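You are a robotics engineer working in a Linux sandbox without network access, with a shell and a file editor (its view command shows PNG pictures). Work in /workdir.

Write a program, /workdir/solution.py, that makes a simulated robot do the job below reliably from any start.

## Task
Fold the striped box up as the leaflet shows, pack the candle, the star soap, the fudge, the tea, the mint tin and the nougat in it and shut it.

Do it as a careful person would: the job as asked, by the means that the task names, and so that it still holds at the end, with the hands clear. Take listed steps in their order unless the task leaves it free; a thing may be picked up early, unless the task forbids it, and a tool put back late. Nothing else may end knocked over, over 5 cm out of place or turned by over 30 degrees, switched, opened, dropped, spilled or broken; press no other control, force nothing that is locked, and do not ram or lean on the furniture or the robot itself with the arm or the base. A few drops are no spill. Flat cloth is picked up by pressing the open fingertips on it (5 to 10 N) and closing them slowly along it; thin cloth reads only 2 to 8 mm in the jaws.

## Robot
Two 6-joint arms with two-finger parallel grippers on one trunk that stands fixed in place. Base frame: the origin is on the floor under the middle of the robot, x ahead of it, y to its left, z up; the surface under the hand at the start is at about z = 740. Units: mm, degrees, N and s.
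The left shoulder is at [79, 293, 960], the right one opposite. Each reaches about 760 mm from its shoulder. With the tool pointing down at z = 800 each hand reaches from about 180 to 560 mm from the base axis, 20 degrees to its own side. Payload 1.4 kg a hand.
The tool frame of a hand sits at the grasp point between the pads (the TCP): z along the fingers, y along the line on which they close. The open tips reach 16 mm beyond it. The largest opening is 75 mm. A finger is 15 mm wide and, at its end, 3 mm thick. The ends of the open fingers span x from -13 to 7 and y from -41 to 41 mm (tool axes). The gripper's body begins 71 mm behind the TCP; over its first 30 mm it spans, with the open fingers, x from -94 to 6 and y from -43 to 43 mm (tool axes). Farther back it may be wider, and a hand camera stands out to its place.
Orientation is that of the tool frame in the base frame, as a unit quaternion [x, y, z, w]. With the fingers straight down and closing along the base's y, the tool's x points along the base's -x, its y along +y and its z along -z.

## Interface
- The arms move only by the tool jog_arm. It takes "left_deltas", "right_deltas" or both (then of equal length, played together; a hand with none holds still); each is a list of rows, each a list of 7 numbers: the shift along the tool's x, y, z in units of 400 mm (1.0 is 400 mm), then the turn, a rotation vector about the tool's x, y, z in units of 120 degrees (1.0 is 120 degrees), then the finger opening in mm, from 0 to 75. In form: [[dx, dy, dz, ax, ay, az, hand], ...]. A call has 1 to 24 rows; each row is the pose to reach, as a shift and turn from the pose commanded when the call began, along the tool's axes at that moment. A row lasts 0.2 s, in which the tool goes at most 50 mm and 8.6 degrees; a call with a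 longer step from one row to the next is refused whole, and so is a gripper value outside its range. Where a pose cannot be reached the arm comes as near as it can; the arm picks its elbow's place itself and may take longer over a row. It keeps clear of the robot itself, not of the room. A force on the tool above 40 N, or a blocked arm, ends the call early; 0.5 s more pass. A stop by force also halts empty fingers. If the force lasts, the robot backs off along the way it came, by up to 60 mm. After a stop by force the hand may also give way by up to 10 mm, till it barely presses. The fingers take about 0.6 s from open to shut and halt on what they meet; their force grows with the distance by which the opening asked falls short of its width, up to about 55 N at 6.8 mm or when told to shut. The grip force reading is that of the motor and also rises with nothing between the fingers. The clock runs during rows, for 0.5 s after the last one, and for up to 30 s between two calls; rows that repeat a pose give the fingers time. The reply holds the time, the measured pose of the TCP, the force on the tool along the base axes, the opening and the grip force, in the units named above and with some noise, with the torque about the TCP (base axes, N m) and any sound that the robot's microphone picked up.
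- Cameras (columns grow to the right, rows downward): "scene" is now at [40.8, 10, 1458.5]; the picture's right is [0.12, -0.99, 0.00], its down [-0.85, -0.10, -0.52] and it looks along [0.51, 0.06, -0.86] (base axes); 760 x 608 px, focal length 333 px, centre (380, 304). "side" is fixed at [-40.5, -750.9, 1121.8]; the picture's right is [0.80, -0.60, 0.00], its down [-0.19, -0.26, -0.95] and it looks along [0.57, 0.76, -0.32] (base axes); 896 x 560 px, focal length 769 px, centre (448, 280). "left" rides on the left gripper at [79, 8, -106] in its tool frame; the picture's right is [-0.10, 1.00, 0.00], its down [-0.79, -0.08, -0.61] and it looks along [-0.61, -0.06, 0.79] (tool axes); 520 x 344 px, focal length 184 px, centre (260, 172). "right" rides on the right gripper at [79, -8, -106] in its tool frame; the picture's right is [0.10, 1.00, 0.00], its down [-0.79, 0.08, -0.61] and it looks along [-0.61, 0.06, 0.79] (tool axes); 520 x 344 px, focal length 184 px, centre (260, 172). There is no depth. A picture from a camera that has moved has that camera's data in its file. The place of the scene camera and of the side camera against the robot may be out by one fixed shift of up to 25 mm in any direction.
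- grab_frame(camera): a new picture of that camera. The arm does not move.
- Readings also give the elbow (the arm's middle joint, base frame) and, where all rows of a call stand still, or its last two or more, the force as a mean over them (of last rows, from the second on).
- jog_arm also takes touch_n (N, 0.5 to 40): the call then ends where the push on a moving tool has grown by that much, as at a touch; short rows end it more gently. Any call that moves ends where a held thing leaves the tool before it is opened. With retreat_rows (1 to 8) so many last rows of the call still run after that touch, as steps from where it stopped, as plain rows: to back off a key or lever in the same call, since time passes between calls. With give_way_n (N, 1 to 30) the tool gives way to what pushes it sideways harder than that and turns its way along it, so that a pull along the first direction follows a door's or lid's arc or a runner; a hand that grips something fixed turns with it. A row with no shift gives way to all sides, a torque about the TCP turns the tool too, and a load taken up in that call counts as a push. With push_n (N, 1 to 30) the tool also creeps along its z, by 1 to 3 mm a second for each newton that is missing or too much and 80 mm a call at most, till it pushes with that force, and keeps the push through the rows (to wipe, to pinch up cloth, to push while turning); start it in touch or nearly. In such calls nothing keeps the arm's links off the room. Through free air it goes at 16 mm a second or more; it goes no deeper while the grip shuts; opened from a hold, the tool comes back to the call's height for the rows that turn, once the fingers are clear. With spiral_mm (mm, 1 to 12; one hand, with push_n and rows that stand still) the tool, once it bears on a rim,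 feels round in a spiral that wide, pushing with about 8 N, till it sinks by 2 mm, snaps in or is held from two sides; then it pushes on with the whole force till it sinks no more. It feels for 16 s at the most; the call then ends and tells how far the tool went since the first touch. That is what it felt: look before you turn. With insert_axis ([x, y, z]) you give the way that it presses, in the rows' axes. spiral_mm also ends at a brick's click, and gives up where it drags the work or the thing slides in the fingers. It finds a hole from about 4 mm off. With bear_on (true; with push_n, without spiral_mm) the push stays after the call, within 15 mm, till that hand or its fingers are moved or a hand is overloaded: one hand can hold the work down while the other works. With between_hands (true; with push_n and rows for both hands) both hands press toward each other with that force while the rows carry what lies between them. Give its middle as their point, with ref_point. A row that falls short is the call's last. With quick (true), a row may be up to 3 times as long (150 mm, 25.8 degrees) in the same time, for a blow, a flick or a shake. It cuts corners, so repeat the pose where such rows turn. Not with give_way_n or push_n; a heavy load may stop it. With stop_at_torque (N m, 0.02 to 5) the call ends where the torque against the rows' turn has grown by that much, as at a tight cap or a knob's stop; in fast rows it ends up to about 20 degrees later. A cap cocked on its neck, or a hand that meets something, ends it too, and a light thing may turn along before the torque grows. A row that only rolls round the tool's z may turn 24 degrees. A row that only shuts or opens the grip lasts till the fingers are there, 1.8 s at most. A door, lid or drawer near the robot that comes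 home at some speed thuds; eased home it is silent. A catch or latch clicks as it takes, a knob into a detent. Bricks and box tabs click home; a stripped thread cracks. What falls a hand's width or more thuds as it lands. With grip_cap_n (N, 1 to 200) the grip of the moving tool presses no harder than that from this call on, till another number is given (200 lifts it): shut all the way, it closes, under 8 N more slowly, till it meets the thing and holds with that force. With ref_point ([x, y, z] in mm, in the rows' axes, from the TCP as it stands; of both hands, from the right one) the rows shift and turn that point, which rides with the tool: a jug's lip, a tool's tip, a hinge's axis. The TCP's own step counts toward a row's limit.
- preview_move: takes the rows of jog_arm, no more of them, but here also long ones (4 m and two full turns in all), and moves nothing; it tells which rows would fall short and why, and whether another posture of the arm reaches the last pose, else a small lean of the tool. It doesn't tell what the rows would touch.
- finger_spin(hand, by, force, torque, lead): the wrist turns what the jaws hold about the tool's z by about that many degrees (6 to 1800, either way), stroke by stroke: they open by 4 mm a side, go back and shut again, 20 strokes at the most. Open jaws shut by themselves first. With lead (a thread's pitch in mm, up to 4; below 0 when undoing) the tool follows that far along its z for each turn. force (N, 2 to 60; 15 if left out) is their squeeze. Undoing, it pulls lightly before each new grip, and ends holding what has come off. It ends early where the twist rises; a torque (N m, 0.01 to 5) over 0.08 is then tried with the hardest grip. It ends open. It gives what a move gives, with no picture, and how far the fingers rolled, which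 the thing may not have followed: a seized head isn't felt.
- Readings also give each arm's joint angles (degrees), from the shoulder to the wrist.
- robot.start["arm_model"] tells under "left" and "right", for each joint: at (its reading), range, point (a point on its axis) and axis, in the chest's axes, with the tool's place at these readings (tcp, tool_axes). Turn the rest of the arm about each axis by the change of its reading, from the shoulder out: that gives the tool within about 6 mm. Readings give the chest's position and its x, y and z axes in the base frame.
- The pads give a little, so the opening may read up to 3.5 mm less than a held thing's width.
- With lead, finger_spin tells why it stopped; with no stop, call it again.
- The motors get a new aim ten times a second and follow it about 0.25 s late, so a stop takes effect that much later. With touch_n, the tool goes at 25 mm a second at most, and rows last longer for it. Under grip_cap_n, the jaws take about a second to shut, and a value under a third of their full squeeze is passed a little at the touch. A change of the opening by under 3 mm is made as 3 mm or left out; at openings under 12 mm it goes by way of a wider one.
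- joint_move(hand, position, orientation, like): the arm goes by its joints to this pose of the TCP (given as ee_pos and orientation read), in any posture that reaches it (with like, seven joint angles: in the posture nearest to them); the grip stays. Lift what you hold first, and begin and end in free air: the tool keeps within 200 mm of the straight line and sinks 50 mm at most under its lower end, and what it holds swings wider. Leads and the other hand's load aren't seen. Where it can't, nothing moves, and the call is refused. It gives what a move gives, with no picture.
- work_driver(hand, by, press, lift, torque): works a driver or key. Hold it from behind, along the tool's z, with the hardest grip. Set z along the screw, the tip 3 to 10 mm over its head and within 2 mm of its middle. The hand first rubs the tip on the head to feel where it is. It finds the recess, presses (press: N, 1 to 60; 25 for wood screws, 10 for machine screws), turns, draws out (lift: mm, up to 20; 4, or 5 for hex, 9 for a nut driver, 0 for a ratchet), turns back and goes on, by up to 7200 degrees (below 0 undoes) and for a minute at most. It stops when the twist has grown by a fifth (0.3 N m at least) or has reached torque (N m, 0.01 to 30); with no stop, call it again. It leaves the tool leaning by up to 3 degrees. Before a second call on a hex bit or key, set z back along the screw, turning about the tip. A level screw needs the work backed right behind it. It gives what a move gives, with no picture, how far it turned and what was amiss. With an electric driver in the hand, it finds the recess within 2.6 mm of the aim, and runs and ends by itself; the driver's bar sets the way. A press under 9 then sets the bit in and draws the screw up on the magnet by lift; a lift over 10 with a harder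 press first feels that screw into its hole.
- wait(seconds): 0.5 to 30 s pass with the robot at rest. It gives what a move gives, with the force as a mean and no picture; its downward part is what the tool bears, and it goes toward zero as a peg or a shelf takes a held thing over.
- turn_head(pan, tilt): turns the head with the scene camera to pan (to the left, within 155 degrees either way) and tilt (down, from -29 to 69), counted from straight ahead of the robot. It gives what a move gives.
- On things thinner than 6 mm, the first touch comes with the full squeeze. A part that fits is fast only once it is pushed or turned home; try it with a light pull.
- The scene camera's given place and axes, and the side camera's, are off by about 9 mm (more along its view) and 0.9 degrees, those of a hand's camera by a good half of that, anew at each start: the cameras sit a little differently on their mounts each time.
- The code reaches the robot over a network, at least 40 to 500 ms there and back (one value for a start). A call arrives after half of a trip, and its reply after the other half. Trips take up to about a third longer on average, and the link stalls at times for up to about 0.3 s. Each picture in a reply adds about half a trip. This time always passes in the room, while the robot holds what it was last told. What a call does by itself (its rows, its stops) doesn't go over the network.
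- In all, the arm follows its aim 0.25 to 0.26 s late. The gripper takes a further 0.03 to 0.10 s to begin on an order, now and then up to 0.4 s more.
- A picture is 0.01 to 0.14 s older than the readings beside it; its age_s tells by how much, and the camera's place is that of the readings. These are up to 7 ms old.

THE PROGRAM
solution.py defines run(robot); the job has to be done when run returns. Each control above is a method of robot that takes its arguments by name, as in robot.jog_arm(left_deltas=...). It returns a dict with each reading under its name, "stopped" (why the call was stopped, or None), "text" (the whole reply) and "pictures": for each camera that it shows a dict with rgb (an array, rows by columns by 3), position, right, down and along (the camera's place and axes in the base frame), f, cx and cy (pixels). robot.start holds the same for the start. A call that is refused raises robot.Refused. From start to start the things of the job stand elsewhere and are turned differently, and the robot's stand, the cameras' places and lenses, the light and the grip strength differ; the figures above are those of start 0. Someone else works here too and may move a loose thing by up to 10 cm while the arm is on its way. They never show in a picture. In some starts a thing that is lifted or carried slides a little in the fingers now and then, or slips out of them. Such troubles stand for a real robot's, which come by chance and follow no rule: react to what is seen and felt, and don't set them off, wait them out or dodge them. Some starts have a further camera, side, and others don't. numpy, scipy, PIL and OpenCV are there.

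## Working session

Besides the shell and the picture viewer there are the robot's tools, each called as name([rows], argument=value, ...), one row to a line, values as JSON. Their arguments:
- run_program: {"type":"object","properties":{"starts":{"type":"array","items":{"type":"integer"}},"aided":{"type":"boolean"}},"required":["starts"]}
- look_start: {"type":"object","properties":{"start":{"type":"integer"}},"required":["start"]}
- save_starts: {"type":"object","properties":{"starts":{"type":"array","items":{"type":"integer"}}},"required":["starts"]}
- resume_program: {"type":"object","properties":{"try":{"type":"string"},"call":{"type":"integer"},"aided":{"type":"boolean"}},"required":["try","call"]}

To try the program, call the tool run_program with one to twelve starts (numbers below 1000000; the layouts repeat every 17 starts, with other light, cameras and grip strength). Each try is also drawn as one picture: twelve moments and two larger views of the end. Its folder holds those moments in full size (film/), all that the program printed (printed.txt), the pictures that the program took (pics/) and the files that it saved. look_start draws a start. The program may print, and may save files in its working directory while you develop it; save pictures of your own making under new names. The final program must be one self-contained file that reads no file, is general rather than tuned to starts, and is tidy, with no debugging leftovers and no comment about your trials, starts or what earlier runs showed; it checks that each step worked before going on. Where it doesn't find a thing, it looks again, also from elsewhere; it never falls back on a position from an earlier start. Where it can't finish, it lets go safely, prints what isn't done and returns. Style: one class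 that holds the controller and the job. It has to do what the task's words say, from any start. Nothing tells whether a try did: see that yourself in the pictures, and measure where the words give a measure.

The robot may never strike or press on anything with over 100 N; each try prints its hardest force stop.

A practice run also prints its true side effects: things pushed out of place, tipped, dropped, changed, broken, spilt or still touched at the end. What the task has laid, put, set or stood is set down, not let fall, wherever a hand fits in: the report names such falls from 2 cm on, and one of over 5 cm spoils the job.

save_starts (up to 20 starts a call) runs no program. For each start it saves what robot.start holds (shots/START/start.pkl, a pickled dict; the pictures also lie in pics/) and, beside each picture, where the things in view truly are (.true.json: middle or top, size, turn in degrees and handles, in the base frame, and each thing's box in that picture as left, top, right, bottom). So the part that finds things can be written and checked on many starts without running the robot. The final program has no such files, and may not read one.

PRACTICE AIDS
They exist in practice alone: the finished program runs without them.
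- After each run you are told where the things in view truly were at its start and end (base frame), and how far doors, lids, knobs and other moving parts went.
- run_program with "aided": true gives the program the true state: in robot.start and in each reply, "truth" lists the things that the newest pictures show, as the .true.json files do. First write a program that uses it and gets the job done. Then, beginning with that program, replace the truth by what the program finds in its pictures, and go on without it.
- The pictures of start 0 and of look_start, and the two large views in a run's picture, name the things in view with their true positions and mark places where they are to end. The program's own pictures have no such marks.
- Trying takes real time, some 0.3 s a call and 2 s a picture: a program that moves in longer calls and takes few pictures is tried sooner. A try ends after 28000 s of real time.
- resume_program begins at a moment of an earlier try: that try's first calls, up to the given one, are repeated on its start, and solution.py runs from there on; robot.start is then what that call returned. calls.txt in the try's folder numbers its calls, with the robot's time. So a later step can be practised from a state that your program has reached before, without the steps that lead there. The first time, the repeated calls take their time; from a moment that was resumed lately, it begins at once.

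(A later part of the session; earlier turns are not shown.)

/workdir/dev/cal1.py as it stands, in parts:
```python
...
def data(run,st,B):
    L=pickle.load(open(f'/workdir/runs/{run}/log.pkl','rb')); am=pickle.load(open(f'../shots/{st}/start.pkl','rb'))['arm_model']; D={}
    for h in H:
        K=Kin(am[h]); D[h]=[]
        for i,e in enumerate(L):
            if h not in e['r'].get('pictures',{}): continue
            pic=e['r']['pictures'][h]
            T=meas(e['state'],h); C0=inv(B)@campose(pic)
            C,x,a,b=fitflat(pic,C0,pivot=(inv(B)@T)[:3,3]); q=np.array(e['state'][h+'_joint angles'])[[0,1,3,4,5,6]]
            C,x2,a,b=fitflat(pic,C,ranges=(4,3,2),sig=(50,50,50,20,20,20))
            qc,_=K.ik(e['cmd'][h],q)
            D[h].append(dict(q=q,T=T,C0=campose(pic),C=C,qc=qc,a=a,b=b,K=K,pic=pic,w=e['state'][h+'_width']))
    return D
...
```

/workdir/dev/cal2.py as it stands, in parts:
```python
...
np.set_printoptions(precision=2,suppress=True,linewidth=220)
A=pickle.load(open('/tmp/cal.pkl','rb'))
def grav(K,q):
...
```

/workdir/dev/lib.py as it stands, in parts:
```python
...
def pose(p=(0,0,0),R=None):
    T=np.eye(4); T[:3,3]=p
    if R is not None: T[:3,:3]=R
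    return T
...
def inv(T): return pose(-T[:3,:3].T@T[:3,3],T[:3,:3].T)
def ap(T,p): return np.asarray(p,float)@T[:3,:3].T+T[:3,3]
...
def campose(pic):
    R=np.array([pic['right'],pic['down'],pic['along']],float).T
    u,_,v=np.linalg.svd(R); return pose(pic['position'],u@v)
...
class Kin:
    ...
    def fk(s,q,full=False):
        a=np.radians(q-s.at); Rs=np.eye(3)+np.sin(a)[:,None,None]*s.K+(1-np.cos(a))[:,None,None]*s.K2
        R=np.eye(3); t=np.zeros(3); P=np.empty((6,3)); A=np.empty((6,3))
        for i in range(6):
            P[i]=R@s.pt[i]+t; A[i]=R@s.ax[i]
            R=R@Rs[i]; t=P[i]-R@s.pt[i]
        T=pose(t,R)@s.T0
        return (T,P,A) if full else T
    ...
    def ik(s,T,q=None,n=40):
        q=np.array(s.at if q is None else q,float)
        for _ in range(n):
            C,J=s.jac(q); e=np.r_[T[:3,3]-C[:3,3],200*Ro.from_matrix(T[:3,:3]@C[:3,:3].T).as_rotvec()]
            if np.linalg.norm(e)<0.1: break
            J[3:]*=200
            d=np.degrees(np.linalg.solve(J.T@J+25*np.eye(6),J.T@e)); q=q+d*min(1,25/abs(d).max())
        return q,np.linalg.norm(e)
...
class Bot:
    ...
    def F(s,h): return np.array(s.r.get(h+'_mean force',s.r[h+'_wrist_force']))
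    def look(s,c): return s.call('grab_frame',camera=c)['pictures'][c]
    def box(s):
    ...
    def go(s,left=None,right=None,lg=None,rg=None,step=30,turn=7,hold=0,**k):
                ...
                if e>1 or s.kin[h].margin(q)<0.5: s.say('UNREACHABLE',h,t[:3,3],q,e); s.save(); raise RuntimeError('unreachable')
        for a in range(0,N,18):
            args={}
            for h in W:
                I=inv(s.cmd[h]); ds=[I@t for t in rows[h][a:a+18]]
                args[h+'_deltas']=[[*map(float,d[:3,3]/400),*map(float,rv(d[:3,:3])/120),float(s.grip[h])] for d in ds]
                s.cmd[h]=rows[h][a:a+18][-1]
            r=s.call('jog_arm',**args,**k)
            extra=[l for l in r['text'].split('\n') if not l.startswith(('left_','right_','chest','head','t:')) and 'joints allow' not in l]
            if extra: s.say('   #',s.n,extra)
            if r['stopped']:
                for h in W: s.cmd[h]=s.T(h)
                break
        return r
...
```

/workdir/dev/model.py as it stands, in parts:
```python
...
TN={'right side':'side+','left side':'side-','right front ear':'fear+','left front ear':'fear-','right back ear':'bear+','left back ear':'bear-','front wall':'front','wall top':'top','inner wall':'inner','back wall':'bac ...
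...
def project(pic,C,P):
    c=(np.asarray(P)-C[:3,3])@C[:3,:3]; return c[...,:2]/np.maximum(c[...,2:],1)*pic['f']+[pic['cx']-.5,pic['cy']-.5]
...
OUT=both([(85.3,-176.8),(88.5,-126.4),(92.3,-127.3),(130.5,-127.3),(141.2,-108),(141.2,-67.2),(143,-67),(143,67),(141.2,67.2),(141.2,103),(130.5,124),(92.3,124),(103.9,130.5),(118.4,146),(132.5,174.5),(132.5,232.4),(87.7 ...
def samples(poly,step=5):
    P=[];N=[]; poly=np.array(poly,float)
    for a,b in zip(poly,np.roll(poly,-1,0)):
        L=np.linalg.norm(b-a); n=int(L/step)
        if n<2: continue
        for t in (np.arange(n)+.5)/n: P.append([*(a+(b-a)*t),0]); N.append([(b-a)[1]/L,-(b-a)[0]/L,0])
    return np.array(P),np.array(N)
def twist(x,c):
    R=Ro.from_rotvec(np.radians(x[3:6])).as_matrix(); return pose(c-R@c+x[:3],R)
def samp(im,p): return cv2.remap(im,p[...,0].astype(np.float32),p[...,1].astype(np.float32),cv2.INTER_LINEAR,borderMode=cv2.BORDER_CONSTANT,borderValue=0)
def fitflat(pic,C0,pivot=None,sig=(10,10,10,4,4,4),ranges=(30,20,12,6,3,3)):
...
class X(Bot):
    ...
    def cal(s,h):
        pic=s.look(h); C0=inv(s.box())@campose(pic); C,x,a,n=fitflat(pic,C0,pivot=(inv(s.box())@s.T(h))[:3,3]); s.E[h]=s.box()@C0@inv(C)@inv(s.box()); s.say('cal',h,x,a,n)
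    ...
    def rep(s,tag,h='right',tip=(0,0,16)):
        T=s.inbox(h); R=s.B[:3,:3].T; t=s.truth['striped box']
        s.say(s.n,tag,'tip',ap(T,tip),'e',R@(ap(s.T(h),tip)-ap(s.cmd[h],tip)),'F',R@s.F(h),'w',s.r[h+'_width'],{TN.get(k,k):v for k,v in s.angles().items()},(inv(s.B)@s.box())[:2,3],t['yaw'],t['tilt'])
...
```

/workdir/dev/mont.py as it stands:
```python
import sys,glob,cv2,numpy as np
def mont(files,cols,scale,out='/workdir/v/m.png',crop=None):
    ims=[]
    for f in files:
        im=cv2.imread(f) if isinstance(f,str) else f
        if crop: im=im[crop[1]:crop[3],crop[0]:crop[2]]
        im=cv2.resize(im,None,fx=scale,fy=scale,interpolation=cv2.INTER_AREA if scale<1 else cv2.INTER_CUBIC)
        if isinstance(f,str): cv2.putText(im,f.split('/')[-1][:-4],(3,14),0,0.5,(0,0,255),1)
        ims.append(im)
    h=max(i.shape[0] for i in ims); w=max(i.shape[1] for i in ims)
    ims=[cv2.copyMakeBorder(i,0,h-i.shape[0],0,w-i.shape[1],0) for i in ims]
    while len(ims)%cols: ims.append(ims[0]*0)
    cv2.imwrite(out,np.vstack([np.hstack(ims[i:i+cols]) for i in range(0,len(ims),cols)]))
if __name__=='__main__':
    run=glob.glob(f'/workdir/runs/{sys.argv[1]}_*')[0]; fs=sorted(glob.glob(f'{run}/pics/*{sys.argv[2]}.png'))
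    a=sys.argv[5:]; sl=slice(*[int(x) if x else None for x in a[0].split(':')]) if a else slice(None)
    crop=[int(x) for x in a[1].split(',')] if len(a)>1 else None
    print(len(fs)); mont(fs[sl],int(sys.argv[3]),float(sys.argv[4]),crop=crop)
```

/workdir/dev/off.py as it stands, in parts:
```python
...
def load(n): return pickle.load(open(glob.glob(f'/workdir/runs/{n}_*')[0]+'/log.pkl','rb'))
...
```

```bash
cd /workdir/dev; cat > cal3.py <<'E'
from off import *
from model import *
from scipy.optimize import least_squares
np.set_printoptions(precision=2,suppress=True,linewidth=220)
A=pickle.load(open('/tmp/cal.pkl','rb'))
def apex(pic,p,r=16):
    x0,y0=int(p[0])-r,int(p[1])-r; Y=pic['rgb'][y0:y0+2*r+14,x0:x0+2*r].astype(np.float32).mean(2)
    Y=cv2.resize(Y,None,fx=4,fy=4,interpolation=cv2.INTER_CUBIC); lo=np.percentile(Y[-24:],5); hi=np.median(Y[:40])
    if hi-lo<50: return None
    n,lab=cv2.connectedComponents((Y<(lo+hi)/2).astype(np.uint8)); ids=lab[-1][lab[-1]>0]
    if not len(ids): return None
    ys,xs=np.nonzero(lab==np.bincount(ids).argmax()); top=ys.min()
    if top==0: return None
    return np.array([x0+(xs[ys<top+4].mean()+.5)/4-.5,y0+top/4-.5])
def M0(h):
    s=1 if h=='left' else -1
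    u,_,v=np.linalg.svd(np.array([[-.097*s,-.787,-.609],[.995,-.077*s,-.06*s],[0,-.612,.791]])); return pose([79.5,7.77*s,-106.3],u@v)
def edges(pic,C,R=3):
    f=pic['rgb'].astype(np.float32); Y=f.mean(2); g=(f[...,1]-f[...,2])/(Y+1)+0.35*(f[...,1]-f[...,0])/(Y+1)
    g=cv2.GaussianBlur(g,(0,0),0.8); ok=cv2.erode((cv2.GaussianBlur(Y,(0,0),2)>75).astype(np.float32),np.ones((5,5)))
    P,N=samples(OUT); P[:,2]=1.0
    p=project(pic,C,P); n=project(pic,C,P+np.cross([0,0,1],N))-p; n=np.c_[n[:,1],-n[:,0]]; n/=np.linalg.norm(n,axis=1)[:,None]+1e-9
    n*=np.sign(((project(pic,C,P+N)-p)*n).sum(1))[:,None]
    w=4; t=np.arange(-R-w,R+w+1); Q=p[:,None]+n[:,None]*t[:,None]; G=samp(g,Q); O=samp(ok,Q)
    ker=np.r_[-np.ones(w),0,np.ones(w)]/w; D=cv2.filter2D(G,-1,ker[None])[:,w:-w]*(cv2.erode(O,np.ones((1,2*w+1)))[:,w:-w]>.99)
    j=D.argmax(1); i=np.arange(len(P)); v=D[i,j]; j=np.clip(j,1,2*R-1)
    off=j-R+np.clip(.5*(D[i,j-1]-D[i,j+1])/np.minimum(D[i,j-1]-2*D[i,j]+D[i,j+1],-1e-6),-1,1)
    m=(v>0.06)&((P-C[:3,3])@C[:3,2]>20); return P[m],n[m],(p+n*off[:,None])[m],N[m]
def grav(K,q):
    F,P,Ax=K.fk(q,True)
    M=[(1,(P[1]+P[2])/2,1.3),(2,(P[2]+P[3])/2,1.0),(3,P[4],.45),(4,P[5],.4),(5,ap(F,[-40,0,-90]),.65)]
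    return np.array([sum(np.cross(c-P[i],[0,0,-9.8*m])@Ax[i] for j,c,m in M if j>=i) for i in range(6)])/1000
out={}
for st,(B,D) in A.items():
    for h in H:
        for d in D[h]:
            d['q']=d['K'].ik(d['C0']@inv(M0(h)),d['q'])[0]; d['e']=edges(d['pic'],d['C']); w=d['w']/2+1.4; d['g']=grav(d['K'],d['q'])
            d['tips']=[(P,a) for P in ([5.8,-w,16],[5.8,w,16]) if w>10 and (a:=apex(d['pic'],project(d['pic'],M0(h),np.array(P)))) is not None]
    def res(x,mode):
        o=[];t=[];pr=[x[:3]/[3,3,.4],x[3:4]/.3]; Bt=twist(np.r_[x[:2],x[3],0,0,x[2]],B[:3,3])@B
        for k,h in enumerate(H):
            y=x[4+22*k:26+22*k]; M=M0(h)@twist(y[6:12],np.zeros(3))
            for d in D[h]:
                K=d['K']; dq=y[:6]+(y[12:18]*d['g'] if mode>=1 else 0); pic=dict(d['pic']); 
                if mode>=2: pic['f']*=1+y[18]/100
                C=inv(Bt)@K.fk(d['q']+dq)@M; P,n,tg,N=d['e']
                if mode>=3: tg=np.array([260,172])+(tg-[260,172])*(1+y[19]/100*(((tg-[260,172])/184)**2).sum(1)[:,None])
                o.append(((project(pic,C,P)-tg)*n).sum(1)-(y[20] if mode>=2 else 0))
                for P,a in d['tips']: t.append(project(pic,M,np.array(P))-a)
            pr+=[y[:6]/3,y[6:9]/6,y[9:12]/.6,y[12:18]/.5,y[18:22]/2]
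        return np.r_[np.concatenate(o)/2,np.ravel(t)*2,np.concatenate(pr)],o,t
    for mode in (0,1,2,3):
        r=least_squares(lambda x:res(x,mode)[0],np.zeros(48),loss='soft_l1',f_scale=.7); _,o,t=res(r.x,mode)
        print(st,mode,r.x[:4],'cost',r.cost,'tips',np.median(abs(np.array(t)),0),'med',np.array([np.median(abs(a)) for a in o]))
        for k in (0,1): y=r.x[4+22*k:26+22*k]; print('    ',y[:6],y[6:12],y[12:18],y[18:])
        if mode==0: out[st]={h:(r.x[4+22*k:10+22*k],M0(h)@twist(r.x[10+22*k:16+22*k],np.zeros(3))) for k,h in enumerate(H)}
pickle.dump(out,open('/workdir/dev/cals.pkl','wb'))
E
python3 cal3.py
```

```text
12 0 [-16.23   0.53  -0.74  -1.13] cost 434.31667055038093 tips [0.93 0.34] med [0.56 0.56 0.65 0.38 0.78 0.38 0.25 0.32 0.53 0.73 0.48 0.96 0.94 0.79 0.53 0.4  0.45 0.4  1.58 0.46 0.96 1.24 0.93 0.39 0.46 0.51 0.91 0.67]
     [ 0.28  0.49  0.99  1.33 -0.5   0.85] [ 5.99 -0.47 -6.6  -0.72 -0.02  0.55] [ 0.  0. -0. -0.  0. -0.] [-0.  0.  0.  0.]
     [-0.8  -0.14  1.59  1.28 -1.6   1.8 ] [-1.78 -1.03 -5.18  0.18  0.15  0.53] [0. 0. 0. 0. 0. 0.] [0. 0. 0. 0.]
12 1 [-18.78  -0.93  -0.83  -0.04] cost 317.3397314123805 tips [0.2  0.13] med [0.42 0.39 0.67 0.44 0.37 0.48 0.4  0.19 0.34 0.79 0.31 0.88 0.68 0.58 0.51 0.46 0.39 0.54 0.97 0.43 0.93 0.64 0.39 0.62 0.87 0.47 0.54 0.27]
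     [ 0.46 -1.36  1.23  0.86 -0.65  1.  ] [ 5.74 -0.17 -3.78 -0.43 -0.03  0.62] [-0.    0.08  0.14  0.24  0.96 -0.  ] [-0. -0.  0. -0.]
     [-0.97 -2.78  2.56  1.65 -1.59  1.87] [-2.21 -0.65 -1.86  0.63  0.26  0.54] [-0.    0.16 -0.06  0.72  2.02 -0.11] [0. 0. 0. 0.]
12 2 [-19.22  -1.66  -0.96  -0.07] cost 304.3572532086159 tips [0.17 0.16] med [0.39 0.46 0.69 0.36 0.34 0.45 0.46 0.26 0.42 0.65 0.39 0.72 0.51 0.51 0.52 0.46 0.43 0.51 0.93 0.43 0.81 0.63 0.37 0.66 0.82 0.4  0.56 0.26]
     [ 0.61 -1.26  1.38  0.87 -0.48  1.11] [ 6.03  0.03 -1.79 -0.34 -0.13  0.61] [ 0.    0.08  0.07  0.36  1.13 -0.01] [-0.94 -0.    0.32  0.  ]
     [-1.1  -2.77  2.57  1.58 -1.61  1.88] [-2.12 -0.52 -2.25  0.68  0.23  0.53] [-0.    0.17 -0.04  0.73  2.3  -0.13] [ 0.42 -0.    0.6   0.  ]
12 3 [-18.75  -1.37  -0.93  -0.07] cost 296.3492227438838 tips [0.18 0.17] med [0.35 0.49 0.76 0.35 0.28 0.46 0.36 0.22 0.38 0.64 0.41 0.78 0.53 0.57 0.52 0.44 0.39 0.49 0.99 0.38 0.8  0.71 0.42 0.68 0.81 0.44 0.51 0.27]
     [ 0.57 -1.18  1.5   0.87 -0.43  1.12] [ 6.07 -0.23 -1.12 -0.42 -0.15  0.65] [-0.    0.08  0.04  0.34  0.98  0.01] [-1.    0.56  0.31  0.  ]
     [-1.08 -2.54  2.55  1.38 -1.62  1.8 ] [-2.19 -0.56 -1.75  0.67  0.25  0.57] [ 0.    0.15 -0.03  0.67  2.08 -0.11] [0.29 0.44 0.57 0.  ]
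11 0 [-3.84  6.93  0.48  0.06] cost 734.8314310292106 tips [1.06 0.56] med [0.47 0.46 0.94 1.43 0.8  0.87 0.38 0.54 0.63 1.84 1.09 0.49 0.82 0.72 0.68 0.71 0.41 0.57 0.62 0.57 0.62 0.58 0.85 0.74 0.64 0.43 0.61 0.86]
     [-0.82  0.61  0.19  1.61 -0.76 -5.55] [ 2.55 -5.77 -1.43 -0.24  0.24  0.71] [ 0. -0. -0.  0.  0. -0.] [-0.  0.  0. -0.]
     [ 1.22 -0.05  0.85 -1.28  0.88  2.7 ] [ 0.61 -7.22  3.74  0.04  0.04  0.32] [0. 0. 0. 0. 0. 0.] [0. 0. 0. 0.]
11 1 [-3.8   0.84 -0.34  0.86] cost 534.416070925258 tips [0.27 0.14] med [0.27 0.92 0.45 1.56 0.41 0.89 0.57 0.7  0.46 1.32 0.69 0.37 1.   0.38 0.43 0.36 0.33 0.39 0.74 0.38 0.5  0.35 0.37 0.69 0.49 0.32 0.6  0.56]
     [-0.49  0.84 -1.87  1.27 -0.84 -6.02] [ 2.57 -4.84  0.85  0.29  0.12  0.65] [-0.   -0.01  0.25  0.46  3.61  0.13] [ 0.  0.  0. -0.]
     [ 0.36 -2.52  1.72 -1.19  0.76  2.51] [ 1.45 -7.2   7.25  0.46 -0.16  0.36] [ 0.    0.12  0.01  0.59  1.54 -0.06] [0. 0. 0. 0.]
11 2 [-4.08  1.63 -0.25  0.38] cost 516.8848662524194 tips [0.17 0.14] med [0.3  0.81 0.47 1.47 0.46 0.82 0.5  0.84 0.54 1.3  0.67 0.44 1.02 0.41 0.44 0.36 0.35 0.4  0.73 0.38 0.53 0.36 0.39 0.68 0.51 0.33 0.59 0.56]
     [-0.52  0.79 -1.    1.3  -0.81 -5.95] [ 2.54 -4.97  3.18  0.24  0.13  0.65] [-0.   -0.    0.1   0.55  3.64  0.03] [-1.28 -0.    0.11 -0.  ]
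     [ 0.47 -2.38  1.68 -1.25  0.75  2.51] [ 1.46 -7.19  7.36  0.47 -0.17  0.37] [-0.    0.12  0.02  0.59  1.56 -0.06] [-0.04  0.    0.06  0.  ]
11 3 [-3.97  1.89 -0.21  0.34] cost 513.2789089188703 tips [0.11 0.16] med [0.28 0.83 0.46 1.48 0.5  0.76 0.47 0.8  0.53 1.27 0.74 0.43 0.99 0.44 0.42 0.38 0.34 0.39 0.65 0.36 0.53 0.36 0.35 0.75 0.51 0.29 0.57 0.58]
     [-0.52  0.85 -1.    1.32 -0.77 -5.9 ] [ 2.59 -5.11  3.39  0.18  0.11  0.67] [ 0.   -0.    0.09  0.53  3.52  0.04] [-1.21  0.3   0.15  0.  ]
     [ 0.49 -2.25  1.59 -1.25  0.75  2.51] [ 1.38 -7.27  7.64  0.44 -0.14  0.35] [ 0.    0.11  0.02  0.55  1.5  -0.05] [-0.04  0.27  0.05  0.  ]
```

```bash
cd /workdir/dev; python3 - <<'E'
s=open('cal3.py').read(); s=s[:s.index('out={}')]
s+='''
out={}
for st,(B,D) in A.items():
    for h in H:
        for d in D[h]:
            d['q']=d['K'].ik(d['C0']@inv(M0(h)),d['q'])[0]; d['e']=edges(d['pic'],d['C']); w=d['w']/2+1.4; d['g']=grav(d['K'],d['q'])
            d['tips']=[(P,a) for P in ([5.8,-w,16],[5.8,w,16]) if w>10 and (a:=apex(d['pic'],project(d['pic'],M0(h),np.array(P)))) is not None]
        m=np.mean([d['q'] for d in D[h]],0)
        for i,d in enumerate(D[h]): d['dq']=d['q']-m; d['dir']=np.sign(d['q']-D[h][i-1]['q'])*(i>0)
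    def res(x,mode):
        o=[];t=[];pr=[x[:3]/[1,1,.4],x[3:4]/.3]; Bt=twist(np.r_[x[:2],x[3],0,0,x[2]],B[:3,3])@B
        for k,h in enumerate(H):
            y=x[4+42*k:46+42*k]; M=M0(h)@twist(y[6:12],np.zeros(3))
            for d in D[h]:
                K=d['K']; dq=y[:6].copy(); pic=d['pic']
                if 's' in mode: dq+=y[12:18]*d['g']
                if 'b' in mode: dq+=y[18:24]*np.tanh(d['g']/.05)*[0,0,0,1,1,1]
                if 'g' in mode: dq+=y[24:30]*d['dq']/57.3
                if 'd' in mode: dq+=y[30:36]*d['dir']
                if 'q' in mode: dq+=y[36:42]*(d['dq']/57.3)**2
                C=inv(Bt)@K.fk(d['q']+dq)@M; P,n,tg,N=d['e']
                o.append(((project(pic,C,P)-tg)*n).sum(1))
                for P,a in d['tips']: t.append(project(pic,M,np.array(P))-a)
            pr+=[y[:6]/3,y[6:9]/6,y[9:12]/.6,y[12:18]/.5,y[18:24]/.5,y[24:30]/1,y[30:36]/.5,y[36:42]/.5]
        return np.r_[np.concatenate(o)/2,np.ravel(t)*2,np.concatenate(pr)],o,t
    for mode in ('sb','sbg','sbd','sbgd','sbgdq'):
        r=least_squares(lambda x:res(x,mode)[0],np.zeros(88),loss='soft_l1',f_scale=.7,max_nfev=25); _,o,t=res(r.x,mode)
        print(st,mode,r.x[:4],'cost',r.cost,'tips',np.median(abs(np.array(t)),0),'med',np.mean([np.median(abs(a)) for a in o]))
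        for k in (0,1): y=r.x[4+42*k:46+42*k]; print('    ',*[a for a in y.reshape(7,6) if abs(a).max()>.005])
'''
open('cal4.py','w').write(s)
E
time python3 cal4.py
```

```text
12 sb [-18.63  -0.24  -0.78  -0.08] cost 313.52961497299674 tips [0.21 0.13] med 0.4974432202289054
     [ 0.4  -1.5   1.36  0.85 -0.65  0.98] [ 5.75 -0.26 -3.79 -0.46 -0.03  0.6 ] [ 0.    0.08  0.14  0.22  0.55 -0.  ] [-0.   -0.   -0.    0.02  0.07 -0.02]
     [-0.85 -2.63  2.54  1.73 -1.59  1.94] [-2.17 -0.67 -1.95  0.62  0.25  0.54] [-0.    0.16 -0.09  0.68  0.97 -0.02] [-0.   -0.   -0.    0.07  0.19 -0.85]
12 sbg [-18.45  -0.2   -0.75  -0.02] cost 289.79993239083234 tips [0.18 0.13] med 0.48229175580124356
     [ 0.39 -2.24  3.97  1.02 -0.61  0.93] [ 5.74 -0.39 -3.16 -0.49  0.    0.57] [-0.    0.11 -0.2  -0.43  0.07 -0.01] [ 0.    0.   -0.    0.02  0.1  -0.17] [-0.52 -1.61 -1.74 -1.98 -0.51 -0.09]
     [-0.85 -2.28  1.29  2.03 -1.58  1.89] [-2.25 -0.67 -1.85  0.63  0.28  0.56] [-0.    0.11  0.17  0.06  0.09 -0.01] [ 0.   -0.   -0.    0.08  0.19 -0.48] [ 0.01  1.1   0.53 -0.36 -0.54  0.08]
12 sbd [-16.46  -2.06  -1.01   0.08] cost 246.07264676467253 tips [0.25 0.15] med 0.4065455808059148
     [ 0.37 -1.31  1.58  0.88 -0.66  0.52] [ 5.48 -0.15 -3.51 -0.41  0.14  0.46] [-0.    0.1  -0.02  0.32  0.73 -0.01] [ 0.    0.    0.    0.04  0.09 -0.31] [-0.12 -0.07 -0.04 -0.04 -0.06 -0.11]
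     [-1.21 -2.39  1.81  1.87 -1.42  2.  ] [-2.75 -1.   -2.28  0.5   0.48  0.49] [-0.    0.18 -0.03  0.7   0.57 -0.02] [ 0.   -0.    0.    0.02  0.21 -1.11] [-0.14 -0.03  0.03 -0.05 -0.03 -0.08]
12 sbgd [-17.7   -1.87  -0.96   0.17] cost 230.589267418316 tips [0.24 0.15] med 0.3851079245569829
     [ 0.53 -1.6   4.36  0.66 -0.44  0.81] [ 5.77 -0.31 -3.31 -0.46  0.01  0.51] [ 0.    0.08 -0.38  0.18 -0.24 -0.01] [ 0.   -0.   -0.    0.03  0.09 -0.23] [ 0.13 -0.98 -1.43 -1.25 -0.66 -0.03] [-0.11 -0.07  0.02  0.01 -0.03 -0.08]
     [-1.13 -2.77  1.09  2.11 -1.41  2.08] [-2.9  -0.85 -2.01  0.58  0.55  0.46] [-0.    0.2   0.18  0.05 -0.17 -0.01] [ 0.    0.    0.    0.04  0.21 -0.44] [ 0.34  0.97  0.7  -0.35 -0.5   0.07] [-0.16 -0.05  0.01 -0.03 -0.03 -0.09]
12 sbgdq [-16.53  -0.7   -0.79   0.14] cost 217.20058479347523 tips [0.24 0.13] med 0.34735137277915934
     [ 0.39  0.42  2.98  0.26 -0.38  0.79] [ 5.95 -0.47 -3.33 -0.52 -0.06  0.5 ] [-0.   -0.09 -0.09  0.45 -0.31 -0.01] [-0.    0.    0.    0.03  0.12 -0.33] [ 0.16 -0.13 -1.41 -0.9  -0.59 -0.01] [-0.11 -0.06  0.03  0.04 -0.02 -0.07] [-0.31 -0.92 -0.07  0.68  0.24  0.33]
     [-0.82 -3.06  0.91  2.17 -1.21  2.06] [-2.96 -1.03 -1.95  0.51  0.56  0.5 ] [-0.    0.27  0.16 -0.05 -0.07 -0.02] [ 0.    0.    0.    0.07  0.3  -0.97] [-0.05  0.27  0.53 -0.56  0.   -0.04] [-0.15 -0.06  0.03 -0.01 -0.05 -0.09] [-0.62  0.27  0.25 -0.07 -1.32  0.16]
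11 sb [-4.22  0.33 -0.35  1.62] cost 524.6167007769135 tips [0.29 0.15] med 0.5617605197824713
     [-0.39  0.78 -1.95  1.23 -0.72 -5.87] [ 2.69 -4.79  0.79  0.31  0.08  0.66] [ 0.   -0.01  0.27  0.46  8.1   0.02] [-0.   -0.   -0.    0.03 -0.36  0.66]
     [ 0.34 -2.78  1.87 -1.04  0.82  2.52] [ 1.42 -7.19  7.31  0.47 -0.15  0.37] [-0.    0.13 -0.    0.44  1.05 -0.01] [-0.   -0.   -0.    0.08  0.12 -0.26]
11 sbg [-0.97  3.66  0.14  0.07] cost 472.1272652415529 tips [0.16 0.17] med 0.5458078723149794
     [-0.82  1.46 -1.42  1.01 -0.56 -5.74] [ 2.87 -5.3   1.52  0.11  0.    0.65] [-0.   -0.08  0.25  0.52  0.09  0.01] [-0.    0.    0.    0.03 -0.17  0.5 ] [-0.65 -0.17 -0.53 -0.3  -3.18  0.02]
     [ 0.7  -0.3  -0.26 -0.71  0.88  2.49] [ 1.42 -7.44  6.97  0.35 -0.13  0.33] [-0.   -0.04  0.22 -0.17  0.04 -0.02] [ 0.    0.    0.    0.07  0.1  -0.68] [-0.86  0.45 -0.27 -0.81 -0.61  0.04]
11 sbd [-0.14  2.13 -0.03  0.09] cost 325.9995360418814 tips [0.27 0.16] med 0.3978812932123222
     [-0.79  0.85 -0.92  1.31 -0.62 -5.73] [ 2.51 -5.27  0.7   0.12  0.1   0.8 ] [-0.    0.03 -0.06  0.76  0.21 -0.  ] [-0.    0.    0.    0.03  0.17 -0.09] [-0.15 -0.06  0.03 -0.01 -0.07 -0.08]
     [ 0.51 -1.15  0.65 -1.    0.92  2.3 ] [ 1.53 -7.19  7.12  0.46 -0.21  0.5 ] [ 0.    0.06  0.03  0.44  0.85 -0.01] [-0.    0.   -0.    0.08  0.06 -0.38] [-0.18 -0.03 -0.03  0.02 -0.    0.01]
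11 sbgd [0.04 2.83 0.05 0.08] cost 320.6313541354699 tips [0.27 0.15] med 0.3905826138096065
     [-0.85  0.61 -0.38  1.24 -0.57 -5.74] [ 2.53 -5.3   0.76  0.11  0.1   0.79] [ 0.    0.04 -0.11  0.73  0.01 -0.01] [-0.    0.    0.    0.03 -0.09 -0.25] [ 0.25 -0.24 -0.2  -0.14 -2.07 -0.06] [-0.16 -0.05  0.03 -0.01 -0.05 -0.09]
     [ 0.59 -0.71 -0.05 -0.78  0.91  2.35] [ 1.45 -7.25  7.12  0.43 -0.17  0.46] [-0.    0.01  0.16 -0.06  0.11 -0.01] [ 0.   -0.   -0.    0.08  0.05 -0.46] [-0.18  0.17 -0.15 -0.64 -0.49  0.04] [-0.16 -0.02 -0.02  0.02  0.   -0.  ]
11 sbgdq [0.27 2.88 0.07 0.05] cost 308.9568178838253 tips [0.21 0.19] med 0.3723226292462966
     [-0.87  1.82 -0.76  1.01 -0.54 -5.66] [ 2.84 -5.23  0.97  0.14 -0.03  0.83] [-0.   -0.07 -0.    0.85  0.03 -0.01] [-0.   -0.    0.    0.03 -0.12 -0.4 ] [ 0.19  0.16 -0.22  0.03 -2.22 -0.12] [-0.15 -0.04  0.04  0.01 -0.06 -0.07] [-2.01 -0.31 -0.18 -0.26  0.08 -0.01]
     [ 0.62 -0.61 -0.14 -0.97  0.95  2.33] [ 1.33 -7.24  7.22  0.44 -0.13  0.47] [ 0.    0.01  0.17  0.14  0.06 -0.01] [-0.   -0.   -0.    0.15  0.05 -0.42] [-0.11  0.33  0.02 -0.15 -0.46  0.05] [-0.15 -0.01 -0.01  0.02  0.01 -0.02] [-0.55 -0.18 -0.15  0.33 -0.16  0.02]
real	3m19.657s
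user	3m36.731s
sys	0m1.028s
```

```bash
cd /workdir/dev; cat > core.py <<'E'
import cv2
import numpy as np
from scipy.spatial.transform import Rotation

HANDS = ("left", "right")
DOWN = np.diag([-1.0, 1.0, -1.0])
JOINTS = [0, 1, 3, 4, 5, 6]
STIFFNESS = np.array([80.0, 80.0, 80.0, 40.0, 15.0, 15.0])
SAG = np.array([0.0, 0.08, 0.03, 0.55, 0.9, 0.0])


def pose(p=(0, 0, 0), R=None):
    T = np.eye(4)
    T[:3, 3] = p
    if R is not None:
        T[:3, :3] = R
    return T


def unit(v):
    v = np.asarray(v, float)
    return v / np.linalg.norm(v, axis=-1, keepdims=True)


def rot(axis, degrees):
    axis = np.eye(3)["xyz".index(axis)] if isinstance(axis, str) else unit(axis)
    return cv2.Rodrigues(axis * np.radians(degrees))[0]


def rotvec(R):
    return np.degrees(Rotation.from_matrix(R).as_rotvec())


def inv(T):
    return pose(-T[:3, :3].T @ T[:3, 3], T[:3, :3].T)


def apply(T, points):
    return np.asarray(points, float) @ T[:3, :3].T + T[:3, 3]


def about(point, axis, degrees):
    R = rot(axis, degrees)
    return pose(np.asarray(point, float) - R @ point, R)


def twist(x):
    return pose(x[:3], cv2.Rodrigues(np.radians(np.asarray(x[3:6], float)))[0])


def blend(A, B, share):
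    turn = Rotation.from_matrix(A[:3, :3].T @ B[:3, :3]).as_rotvec() * share
    return pose(A[:3, 3] + share * (B[:3, 3] - A[:3, 3]), A[:3, :3] @ cv2.Rodrigues(turn)[0])


def aim(fingers, camera):
    z = unit(fingers)
    x = unit(np.asarray(camera, float) - z * (z @ camera))
    return np.c_[x, np.cross(z, x), z]


def place(point, R, tip=(0, 0, 16)):
    return pose(np.asarray(point, float) - R @ np.asarray(tip, float), R)


def sin(degrees):
    return np.sin(np.radians(degrees))


def cos(degrees):
    return np.cos(np.radians(degrees))


class Trouble(Exception):
    pass


class Core:
    def __init__(self, robot, model=None):
        self.robot = robot
        self.state = robot.start
        model = model or robot.start["arm_model"]
        self.arm = {h: self.read_arm(model[h], robot.start["chest position"]) for h in HANDS}
        self.offset = {h: np.zeros(6) for h in HANDS}
        self.sent = {h: self.reading(h) for h in HANDS}
        self.grip = {h: 75.0 for h in HANDS}
        self.load = {h: np.zeros(3) for h in HANDS}
        self.goal = {h: self.hand(h) for h in HANDS}

    @staticmethod
    def read_arm(model, chest):
        at = np.array(model["at"])[JOINTS]
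        p = np.array(model["point"])[JOINTS] + [0, 0, round(chest[2], -1)]
        axes = unit(np.array(model["axis"])[JOINTS])
        wrist = p[5] + axes[5] * ((p[4] - p[5]) @ axes[5])
        out = np.array([cos(at[0]), sin(at[0]), 0])
        fore = p[3] - p[2]
        tcp = np.array(model["tcp"]) + [0, 0, round(chest[2], -1)]
        return dict(base=np.r_[p[0, :2], p[1, 2]], shoulder=(p[1] - p[0]) @ out,
                    upper=np.linalg.norm(p[2] - p[1]), fore=np.linalg.norm(fore),
                    kink=np.degrees(np.arctan2(fore @ out, fore[2])) - at[1] - at[2],
                    neck=np.linalg.norm(wrist - p[3]), wrist=np.array(model["tool_axes"]) @ (wrist - tcp),
                    range=np.array(model["range"])[JOINTS])

    def chain(self, h, q):
        a = self.arm[h]
        out, left, up = np.array([cos(q[0]), sin(q[0]), 0]), np.array([-sin(q[0]), cos(q[0]), 0]), np.array([0, 0, 1.0])
        lean = lambda angle: sin(angle) * out + cos(angle) * up
        pitch = q[1] + q[2] + q[3]
        shoulder = a["base"] + a["shoulder"] * out
        elbow = shoulder + a["upper"] * lean(q[1])
        knuckle = elbow + a["fore"] * lean(q[1] + q[2] + a["kink"])
        wrist = knuckle + a["neck"] * lean(pitch)
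        z = lean(pitch) * sin(q[4]) + left * cos(q[4])
        x = lean(pitch + 90) * cos(q[5]) + np.cross(z, lean(pitch + 90)) * sin(q[5])
        R = np.c_[x, np.cross(z, x), z]
        return (pose(wrist - R @ a["wrist"], R), np.array([a["base"], shoulder, elbow, knuckle, wrist, wrist]),
                np.array([up, left, left, left, lean(pitch + 90), z]))

    def solve(self, h, T):
        a = self.arm[h]
        w = apply(T, a["wrist"]) - a["base"]
        turn = np.degrees(np.arctan2(w[1], w[0]))
        out, left = np.array([cos(turn), sin(turn), 0]), np.array([-sin(turn), cos(turn), 0])
        x, z = T[:3, 0], T[:3, 2]
        pitch = np.degrees(np.arctan2(z @ out, z[2])) % 360
        r, s = w @ out - a["shoulder"] - a["neck"] * sin(pitch), w[2] - a["neck"] * cos(pitch)
        c = (r * r + s * s - a["upper"] ** 2 - a["fore"] ** 2) / (2 * a["upper"] * a["fore"])
        bend = np.degrees(np.arccos(np.clip(c, -1, 1))) - 100 * max(c - 0.94, 0) * 10
        lift = np.degrees(np.arctan2(r, s) - np.arctan2(a["fore"] * sin(bend), a["upper"] + a["fore"] * cos(bend)))
        e = cos(pitch) * out - sin(pitch) * np.array([0, 0, 1.0])
        roll = np.degrees(np.arctan2(x @ np.cross(z, e), x @ e))
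        elbow = bend - a["kink"]
        return np.array([turn, lift, elbow, pitch - lift - elbow, np.degrees(np.arccos(np.clip(z @ left, -1, 1))), roll])

    def margin(self, h, q):
        limits = self.arm[h]["range"]
        return min(np.minimum(q - limits[:, 0], limits[:, 1] - q).min(), q[2] + self.arm[h]["kink"] - 20)

    def torques(self, h, q, force):
        T, points, axes = self.chain(h, q)
        masses = [(1, points[1:3].mean(0), 1.3), (2, points[2:4].mean(0), 1.0), (4, points[4], 0.85), (5, apply(T, [-40, 0, -90]), 0.65)]
        weight = sum(np.where(np.arange(6) <= j, (np.cross(c - points, [0, 0, -9.8 * m]) * axes).sum(1), 0) for j, c, m in masses)
        return weight / 1000, (np.cross(apply(T, [0, 0, 16]) - points, force) * axes).sum(1) / 1000

    def true_pose(self, h, read, offset=None):
        q = self.solve(h, read)
        return self.chain(h, q + (self.offset[h] if offset is None else offset) + SAG * self.torques(h, q, np.zeros(3))[0])[0]

    def command(self, h, T, force):
        q = self.solve(h, T)
        weight, push = self.torques(h, q, force)
        q = q - self.offset[h] - SAG * weight + np.degrees(push / STIFFNESS)
        return self.chain(h, q)[0], q

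    def reading(self, h):
        return pose(self.state[h + "_ee_pos"], Rotation.from_quat(self.state[h + "_orientation"]).as_matrix())

    def hand(self, h):
        return self.true_pose(h, self.reading(h))

    def force(self, h):
        return np.array(self.state.get(h + "_mean force", self.state[h + "_wrist_force"]))

    def call(self, name, **args):
        reply = getattr(self.robot, name)(**args)
        if "t" in reply:
            self.state = reply
        return reply

    def play(self, rows, grips=None, **options):
        """Runs lists of commanded poses, one list a hand."""
        count = max(map(len, rows.values()))
        for first in range(0, count, 20):
            args = {}
            for h, poses in rows.items():
                index = [min(i, len(poses) - 1) for i in range(first, min(first + 20, count))]
                back = inv(self.sent[h])
                widths = (grips or {}).get(h) or [self.grip[h]]
                steps = [(back @ poses[i], widths[min(i, len(widths) - 1)]) for i in index]
                args[h + "_deltas"] = [[*map(float, D[:3, 3] / 400), *map(float, rotvec(D[:3, :3]) / 120), float(np.clip(w, 0, 75))] for D, w in steps]
                self.sent[h], self.grip[h] = poses[index[-1]], steps[-1][1]
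            reply = self.call("jog_arm", **args, **options)
            if reply["stopped"]:
                for h in rows:
                    self.sent[h], self.goal[h] = self.reading(h), self.hand(h)
                return False
        return True

    def move(self, h, path, grip=None, force=None, step=40, turn=7.5, rest=0, **options):
        """Takes a hand through true poses in straight lines; force is what it is to push with at the end."""
        path = [path] if isinstance(path, np.ndarray) else list(path)
        poses, last = [], self.goal[h]
        for T in path:
            D = inv(last) @ T
            n = int(np.ceil(max(np.linalg.norm(D[:3, 3]) / step, np.linalg.norm(rotvec(D[:3, :3])) / turn, 0.01)))
            poses += [blend(last, T, i / n) for i in range(1, n + 1)]
            last = T
        force = np.zeros(3) if force is None else np.asarray(force, float)
        rows = []
        for i, T in enumerate(poses):
            C, q = self.command(h, T, self.load[h] + (force - self.load[h]) * (i + 1) / len(poses))
            if self.margin(h, q) < 0.5:
                raise Trouble(f"the {h} hand can't reach {T[:3, 3].round()} {q.round()}")
            before = rows[-1] if rows else self.sent[h]
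            D = inv(before) @ C
            n = int(np.ceil(max(np.linalg.norm(D[:3, 3]) / 48, np.linalg.norm(rotvec(D[:3, :3])) / 8.4, 0.01)))
            rows += [blend(before, C, k / n) for k in range(1, n + 1)]
        self.goal[h], self.load[h] = last, force
        if grip is not None:
            self.grip[h] = grip
        return self.play({h: rows + rows[-1:] * rest}, **options)

    def swing(self, h, T, grip=None, rest=1):
        """Takes a hand to a true pose by its joints."""
        start, end = self.solve(h, self.goal[h]), self.solve(h, T)
        n = int(abs(end - start).max() / 6) + 1
        return self.move(h, [self.chain(h, start + (end - start) * i / n)[0] for i in range(1, n + 1)], grip, step=47, turn=8.3, rest=rest)

    def sync(self, h):
        T = self.sent[h]
        self.call("joint_move", hand=h, position=T[:3, 3].tolist(), orientation=Rotation.from_matrix(T[:3, :3]).as_quat().tolist())
E
cat > dv.py <<'E'
import pickle,os,sys
from core import *
import model as MD
np.set_printoptions(precision=1,suppress=True,linewidth=220)
class Dev(Core):
    def __init__(s,robot,st=12,resume=None):
        s.log=[]; s.n=0; s.truth={}; s.f=open('log.txt','a'); s.upd(robot.start)
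        super().__init__(robot,pickle.load(open(f'/workdir/shots/{st}/start.pkl','rb'))['arm_model'])
        c=pickle.load(open('/workdir/dev/cals.pkl','rb'))[st]
        s.offset={h:c[h][0] for h in HANDS}; s.mount={h:c[h][1] for h in HANDS}; s.goal={h:s.hand(h) for h in HANDS}
        if resume:
            d=pickle.load(open(f'/workdir/state/{resume}.pkl','rb')); s.__dict__.update(d); s.upd(robot.start)
        else: s.B=s.tbox()
    def keep(s,name):
        os.makedirs('/workdir/state',exist_ok=True); s.say('KEEP',name,s.n)
        pickle.dump({k:v for k,v in s.__dict__.items() if k not in('robot','log','f','state')},open(f'/workdir/state/{name}.pkl','wb'))
    def say(s,*a): print(*a,file=s.f,flush=True)
    def upd(s,r):
        for t in r.get('truth',[]): s.truth[t['name'].replace('striped box ','')]=t
    def call(s,name,**k):
        r=super().call(name,**k); s.n+=1; s.upd(r)
        extra=[l for l in r['text'].split('\n') if not l.startswith(('left_','right_','chest','head','t:','taken')) and 'joints allow' not in l]
        if extra: s.say('   #',s.n,extra)
        s.log.append(dict(name=name,r=r,n=s.n,state={a:b for a,b in s.state.items() if a not in('pictures','truth','text')},cmd={h:s.sent[h].copy() for h in HANDS},grip=dict(s.grip),ang=s.angles(),B=s.B,TB=s.tbox()))
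        return r
    def save(s): pickle.dump(s.log,open('log.pkl','wb'))
    def look(s,c): return s.call('grab_frame',camera=c)['pictures'][c]
    def tbox(s):
        b=s.truth['striped box']; return pose([b['centre'][0],b['centre'][1],740],rot('z',b['yaw']))
    def angles(s): return {MD.TN.get(k,k):t['now'] for k,t in s.truth.items() if 'now' in t and abs(t['now'])>0.9}
    def rep(s,tag,h='right',tip=(0,0,16)):
        T=inv(s.B)@s.hand(h); R=s.B[:3,:3].T; t=s.truth['striped box']; G=inv(s.B)@s.goal[h]
        s.say(s.n,tag,'tip',apply(T,tip),'e',apply(T,tip)-apply(G,tip),rotvec(T[:3,:3]@G[:3,:3].T),'F',R@s.force(h),'w',s.state[h+'_width'],s.state[h+'_grasp_force'],s.angles(),t['centre'],t['yaw'],t['tilt'])
    def M0(s,h):
        k=1 if h=='left' else -1
        u,_,v=np.linalg.svd(np.array([[-.097*k,-.787,-.609],[.995,-.077*k,-.06*k],[0,-.612,.791]])); return pose([79.5,7.77*k,-106.3],u@v)
    def cam(s,h,pic): return s.true_pose(h,MD.campose(pic)@inv(s.M0(h)))@s.mount[h]
    def locate(s,h,sig=(10,10,1,.3,.3,2),ranges=(20,12,6,3,3)):
        pic=s.look(h); C0=inv(s.B)@s.cam(h,pic); C,x,a,n=MD.fitflat(pic,C0,pivot=(inv(s.B)@s.hand(h))[:3,3],sig=sig,ranges=ranges)
        s.B=s.B@C0@inv(C); s.say('locate',h,x,a,n)
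        s.B=pose(s.B[:3,3],rot('z',np.degrees(np.arctan2(s.B[1,0],s.B[0,0]))))
    def go(s,h,T,**k): return s.move(h,[s.B@t for t in ([T] if isinstance(T,np.ndarray) else T)],**k)
E
cat > /tmp/a.py <<'E'
import sys; sys.path.insert(0,'/workdir/dev')
from core import *
import pickle,lib
class R: start=pickle.load(open('/workdir/shots/12/start.pkl','rb'))
c=Core(R); np.set_printoptions(precision=2,suppress=True); print(c.arm)
for h in HANDS:
    K=lib.Kin(R.start['arm_model'][h])
    for i in range(4):
        q=K.at+np.random.uniform(-40,40,6); T=c.chain(h,q)[0]; E=inv(K.fk(q))@T; print(E[:3,3],rotvec(E[:3,:3]),c.solve(h,T)-q)
E
python3 /tmp/a.py
python3 - <<'E'
s=open('/workdir/dev/cal3.py').read()
s=s.replace("dq=y[:6]+(y[12:18]*d['g'] if mode>=1 else 0)","dq=y[:6]+np.array([0,.08,.03,.55,.9,0])*d['g']").replace("for mode in (0,1,2,3)","for mode in (0,)").replace("x[:3]/[3,3,.4]","x[:3]/[.3,.3,.1]").replace("x[3:4]/.3","x[3:4]/.1")
open('/workdir/dev/cal3.py','w').write(s)
E
python3 cal3.py
```

```text
{'left': {'base': array([ 60., 300., 960.]), 'shoulder': np.float64(16.811382248117795), 'upper': np.float64(263.94632030017016), 'fore': np.float64(252.21393696621922), 'kink': np.float64(-12.758026014621265), 'neck': np.float64(73.95609387592832), 'wrist': array([ -44.03,    0.02, -166.28]), 'range': array([[-148.,  173.],
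       [ -88.,  118.],
       [   2.,  175.],
       [ -88.,   88.],
       [   2.,  178.],
       [-118.,  118.]])}, 'right': {'base': array([  60., -300.,  960.]), 'shoulder': np.float64(20.02045311986565), 'upper': np.float64(264.0344106361896), 'fore': np.float64(252.19756144737005), 'kink': np.float64(-13.752204363540102), 'neck': np.float64(73.97110518559029), 'wrist': array([ -43.95,    0.02, -166.35]), 'range': array([[-148.,  173.],
       [ -88.,  118.],
       [   2.,  175.],
       [ -88.,   88.],
       [   2.,  178.],
       [-118.,  118.]])}}
[-10.62  88.83 -35.97] [-49.6    0.01  15.84] [ 0. -0.  0. -0.  0.  0.]
[295.03 232.75 -80.56] [ -29.13    0.   -100.25] [0. 0. 0. 0. 0. 0.]
[4.58 3.1  6.29] [57.42  0.   16.21] [-0. -0.  0. -0.  0.  0.]
[255.44 -77.5  -41.73] [ 25.36   0.01 142.26] [ 0.  0. -0. -0.  0.  0.]
[ 0.02  0.   -0.  ] [-0.01  0.   -0.  ] [ 0. -0.  0. -0.  0.  0.]
[ 0.01 -0.03  0.04] [ 0.    0.   -0.01] [ 0.  0. -0.  0.  0.  0.]
[ 0.01 -0.    0.01] [-0.    0.   -0.01] [ 0. -0.  0. -0.  0.  0.]
[-0.01 -0.01  0.02] [-0.    0.01 -0.01] [ 0.  0. -0.  0.  0.  0.]
12 0 [-16.25  -0.    -0.66  -0.01] cost 391.3507873923529 tips [0.29 0.2 ] med [0.4  0.34 0.75 0.31 0.35 0.43 0.36 0.19 0.54 0.7  0.41 0.94 0.68 0.71 0.56 0.39 0.55 0.58 1.13 0.42 1.16 1.01 0.99 0.46 0.53 0.48 0.65 0.48]
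     [ 0.26 -1.13  1.26  1.06 -0.48  1.  ] [ 6.13 -0.4  -3.81 -0.49 -0.14  0.48] [ 0. -0. -0. -0. -0.  0.] [ 0.  0. -0.  0.]
     [-0.85 -1.51  1.4   1.87 -1.53  1.96] [-2.07 -1.03 -2.34  0.44  0.23  0.42] [0. 0. 0. 0. 0. 0.] [0. 0. 0. 0.]
11 0 [-3.28  5.04  0.17  0.05] cost 593.1142196141684 tips [0.32 0.14] med [0.31 0.63 0.68 1.57 0.33 0.85 0.83 0.44 0.8  1.7  1.06 0.38 0.86 0.55 0.4  0.37 0.38 0.33 0.8  0.5  0.52 0.4  0.35 0.66 0.61 0.35 0.54 0.42]
     [-0.73 -0.56  0.14  1.02 -0.69 -5.75] [ 2.43 -5.48  0.41  0.01  0.19  0.68] [-0.  0.  0.  0.  0. -0.] [ 0. -0.  0. -0.]
     [ 0.91 -1.59  1.11 -1.2   0.79  2.51] [ 1.47 -7.26  7.07  0.4  -0.18  0.42] [0. 0. 0. 0. 0. 0.] [0. 0. 0. 0.]
```

```bash
cd /workdir/dev; python3 - <<'E'
s=open('core.py').read()
s=s.replace("out = np.array([cos(at[0]), sin(at[0]), 0])","out = unit(np.r_[p[3, :2] - p[0, :2], 0])")
open('core.py','w').write(s)
s=open('dv.py').read()
s=s.replace("s.offset={h:c[h][0] for h in HANDS}","s.offset={h:c[h][0]*([-1,1,1,1,-1,-1] if h=='left' else 1) for h in HANDS}")
open('dv.py','w').write(s)
s=open('/tmp/a.py').read()
s=s.replace("T=c.chain(h,q)[0]; E=inv(K.fk(q))@T","q2=q.copy() if h=='right' else np.array([-q[0],q[1],q[2],q[3],180-q[4],-q[5]]); T=c.chain(h,q2)[0]; E=inv(K.fk(q))@T").replace("c.solve(h,T)-q)","c.solve(h,T)-q2)").replace("print(c.arm)","")
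open('/tmp/a.py','w').write(s)
E
python3 /tmp/a.py
cd /workdir; cat > solution.py <<'E'
import sys; sys.path.insert(0,'/workdir/dev')
from dv import *
def run(robot):
    b=Dev(robot)
    try: job(b)
    finally: b.save()
def pry(b,h,edge,out,cam,roll=27,press=16,cap=15):
    out=np.array([*out,0.]); edge=np.array([*edge,0.]); R=aim([0,0,-1],cam); c=edge+out*(5-37.5)
    b.go(h,place(c+[0,0,25],R),grip=75,rest=1); b.locate(h)
    b.go(h,place(c+[0,0,1],R),step=12); b.rep('touch',h)
    b.go(h,place(c+[0,0,0],R),force=[0,0,-press],rest=1); b.rep('press',h)
    b.go(h,place(c+[0,0,0],R),force=[0,0,-press],rest=5,grip=40,grip_cap_n=cap); b.rep('close',h)
    w=b.state[h+'_width']; c=edge-out*w/2; pivot=edge-out*(w+1)
    ax=np.cross(out,[0,0,1])
    b.go(h,[about(pivot,ax,a)@place(c,R) for a in np.linspace(0,roll,6)[1:]],force=[0,0,-press*.8]); b.rep('roll',h)
    b.look('side')
    b.go(h,about(pivot,ax,roll)@place(c,R),grip=75,rest=2,force=[0,0,-5]); b.rep('open',h)
    b.go(h,place(c+[0,0,45],R)); b.rep('up',h)
def job(b):
    t=b.state['t']; b.sync('left'); b.sync('right'); b.say('sync',b.state['t']-t); b.rep('s','left'); b.rep('s','right')
    b.move('left',pose([300,200,950],DOWN))
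    b.go('right',place([-110,0,100],aim([0,0,-1],[0,1,0])))
    pry(b,'right',(-143,0),(-1,0),[0,1,0])
    pry(b,'right',(143,0),(1,0),[0,1,0])
    b.look('side'); b.keep('a')
E
```

```text
[ 0.03 -0.   -0.01] [ 0.  0. -0.] [ 0.  0.  0. -0.  0.  0.]
[ 0.02  0.03 -0.01] [-0.  0. -0.] [-0. -0.  0. -0.  0.  0.]
[0.03 0.02 0.01] [-0.  0. -0.] [ 0. -0.  0. -0.  0. -0.]
[ 0.05 -0.    0.04] [-0.  0. -0.] [ 0. -0.  0.  0.  0. -0.]
[-0.   -0.02  0.03] [ 0.   -0.   -0.01] [ 0.  0. -0.  0.  0.  0.]
[ 0.03 -0.   -0.  ] [-0.01  0.01 -0.  ] [-0.  0.  0. -0.  0.  0.]
[-0.01 -0.02 -0.01] [-0.   -0.   -0.01] [ 0.  0.  0. -0.  0.  0.]
[-0.   -0.03 -0.02] [ 0. -0. -0.] [-0. -0.  0.  0.  0.  0.]
```

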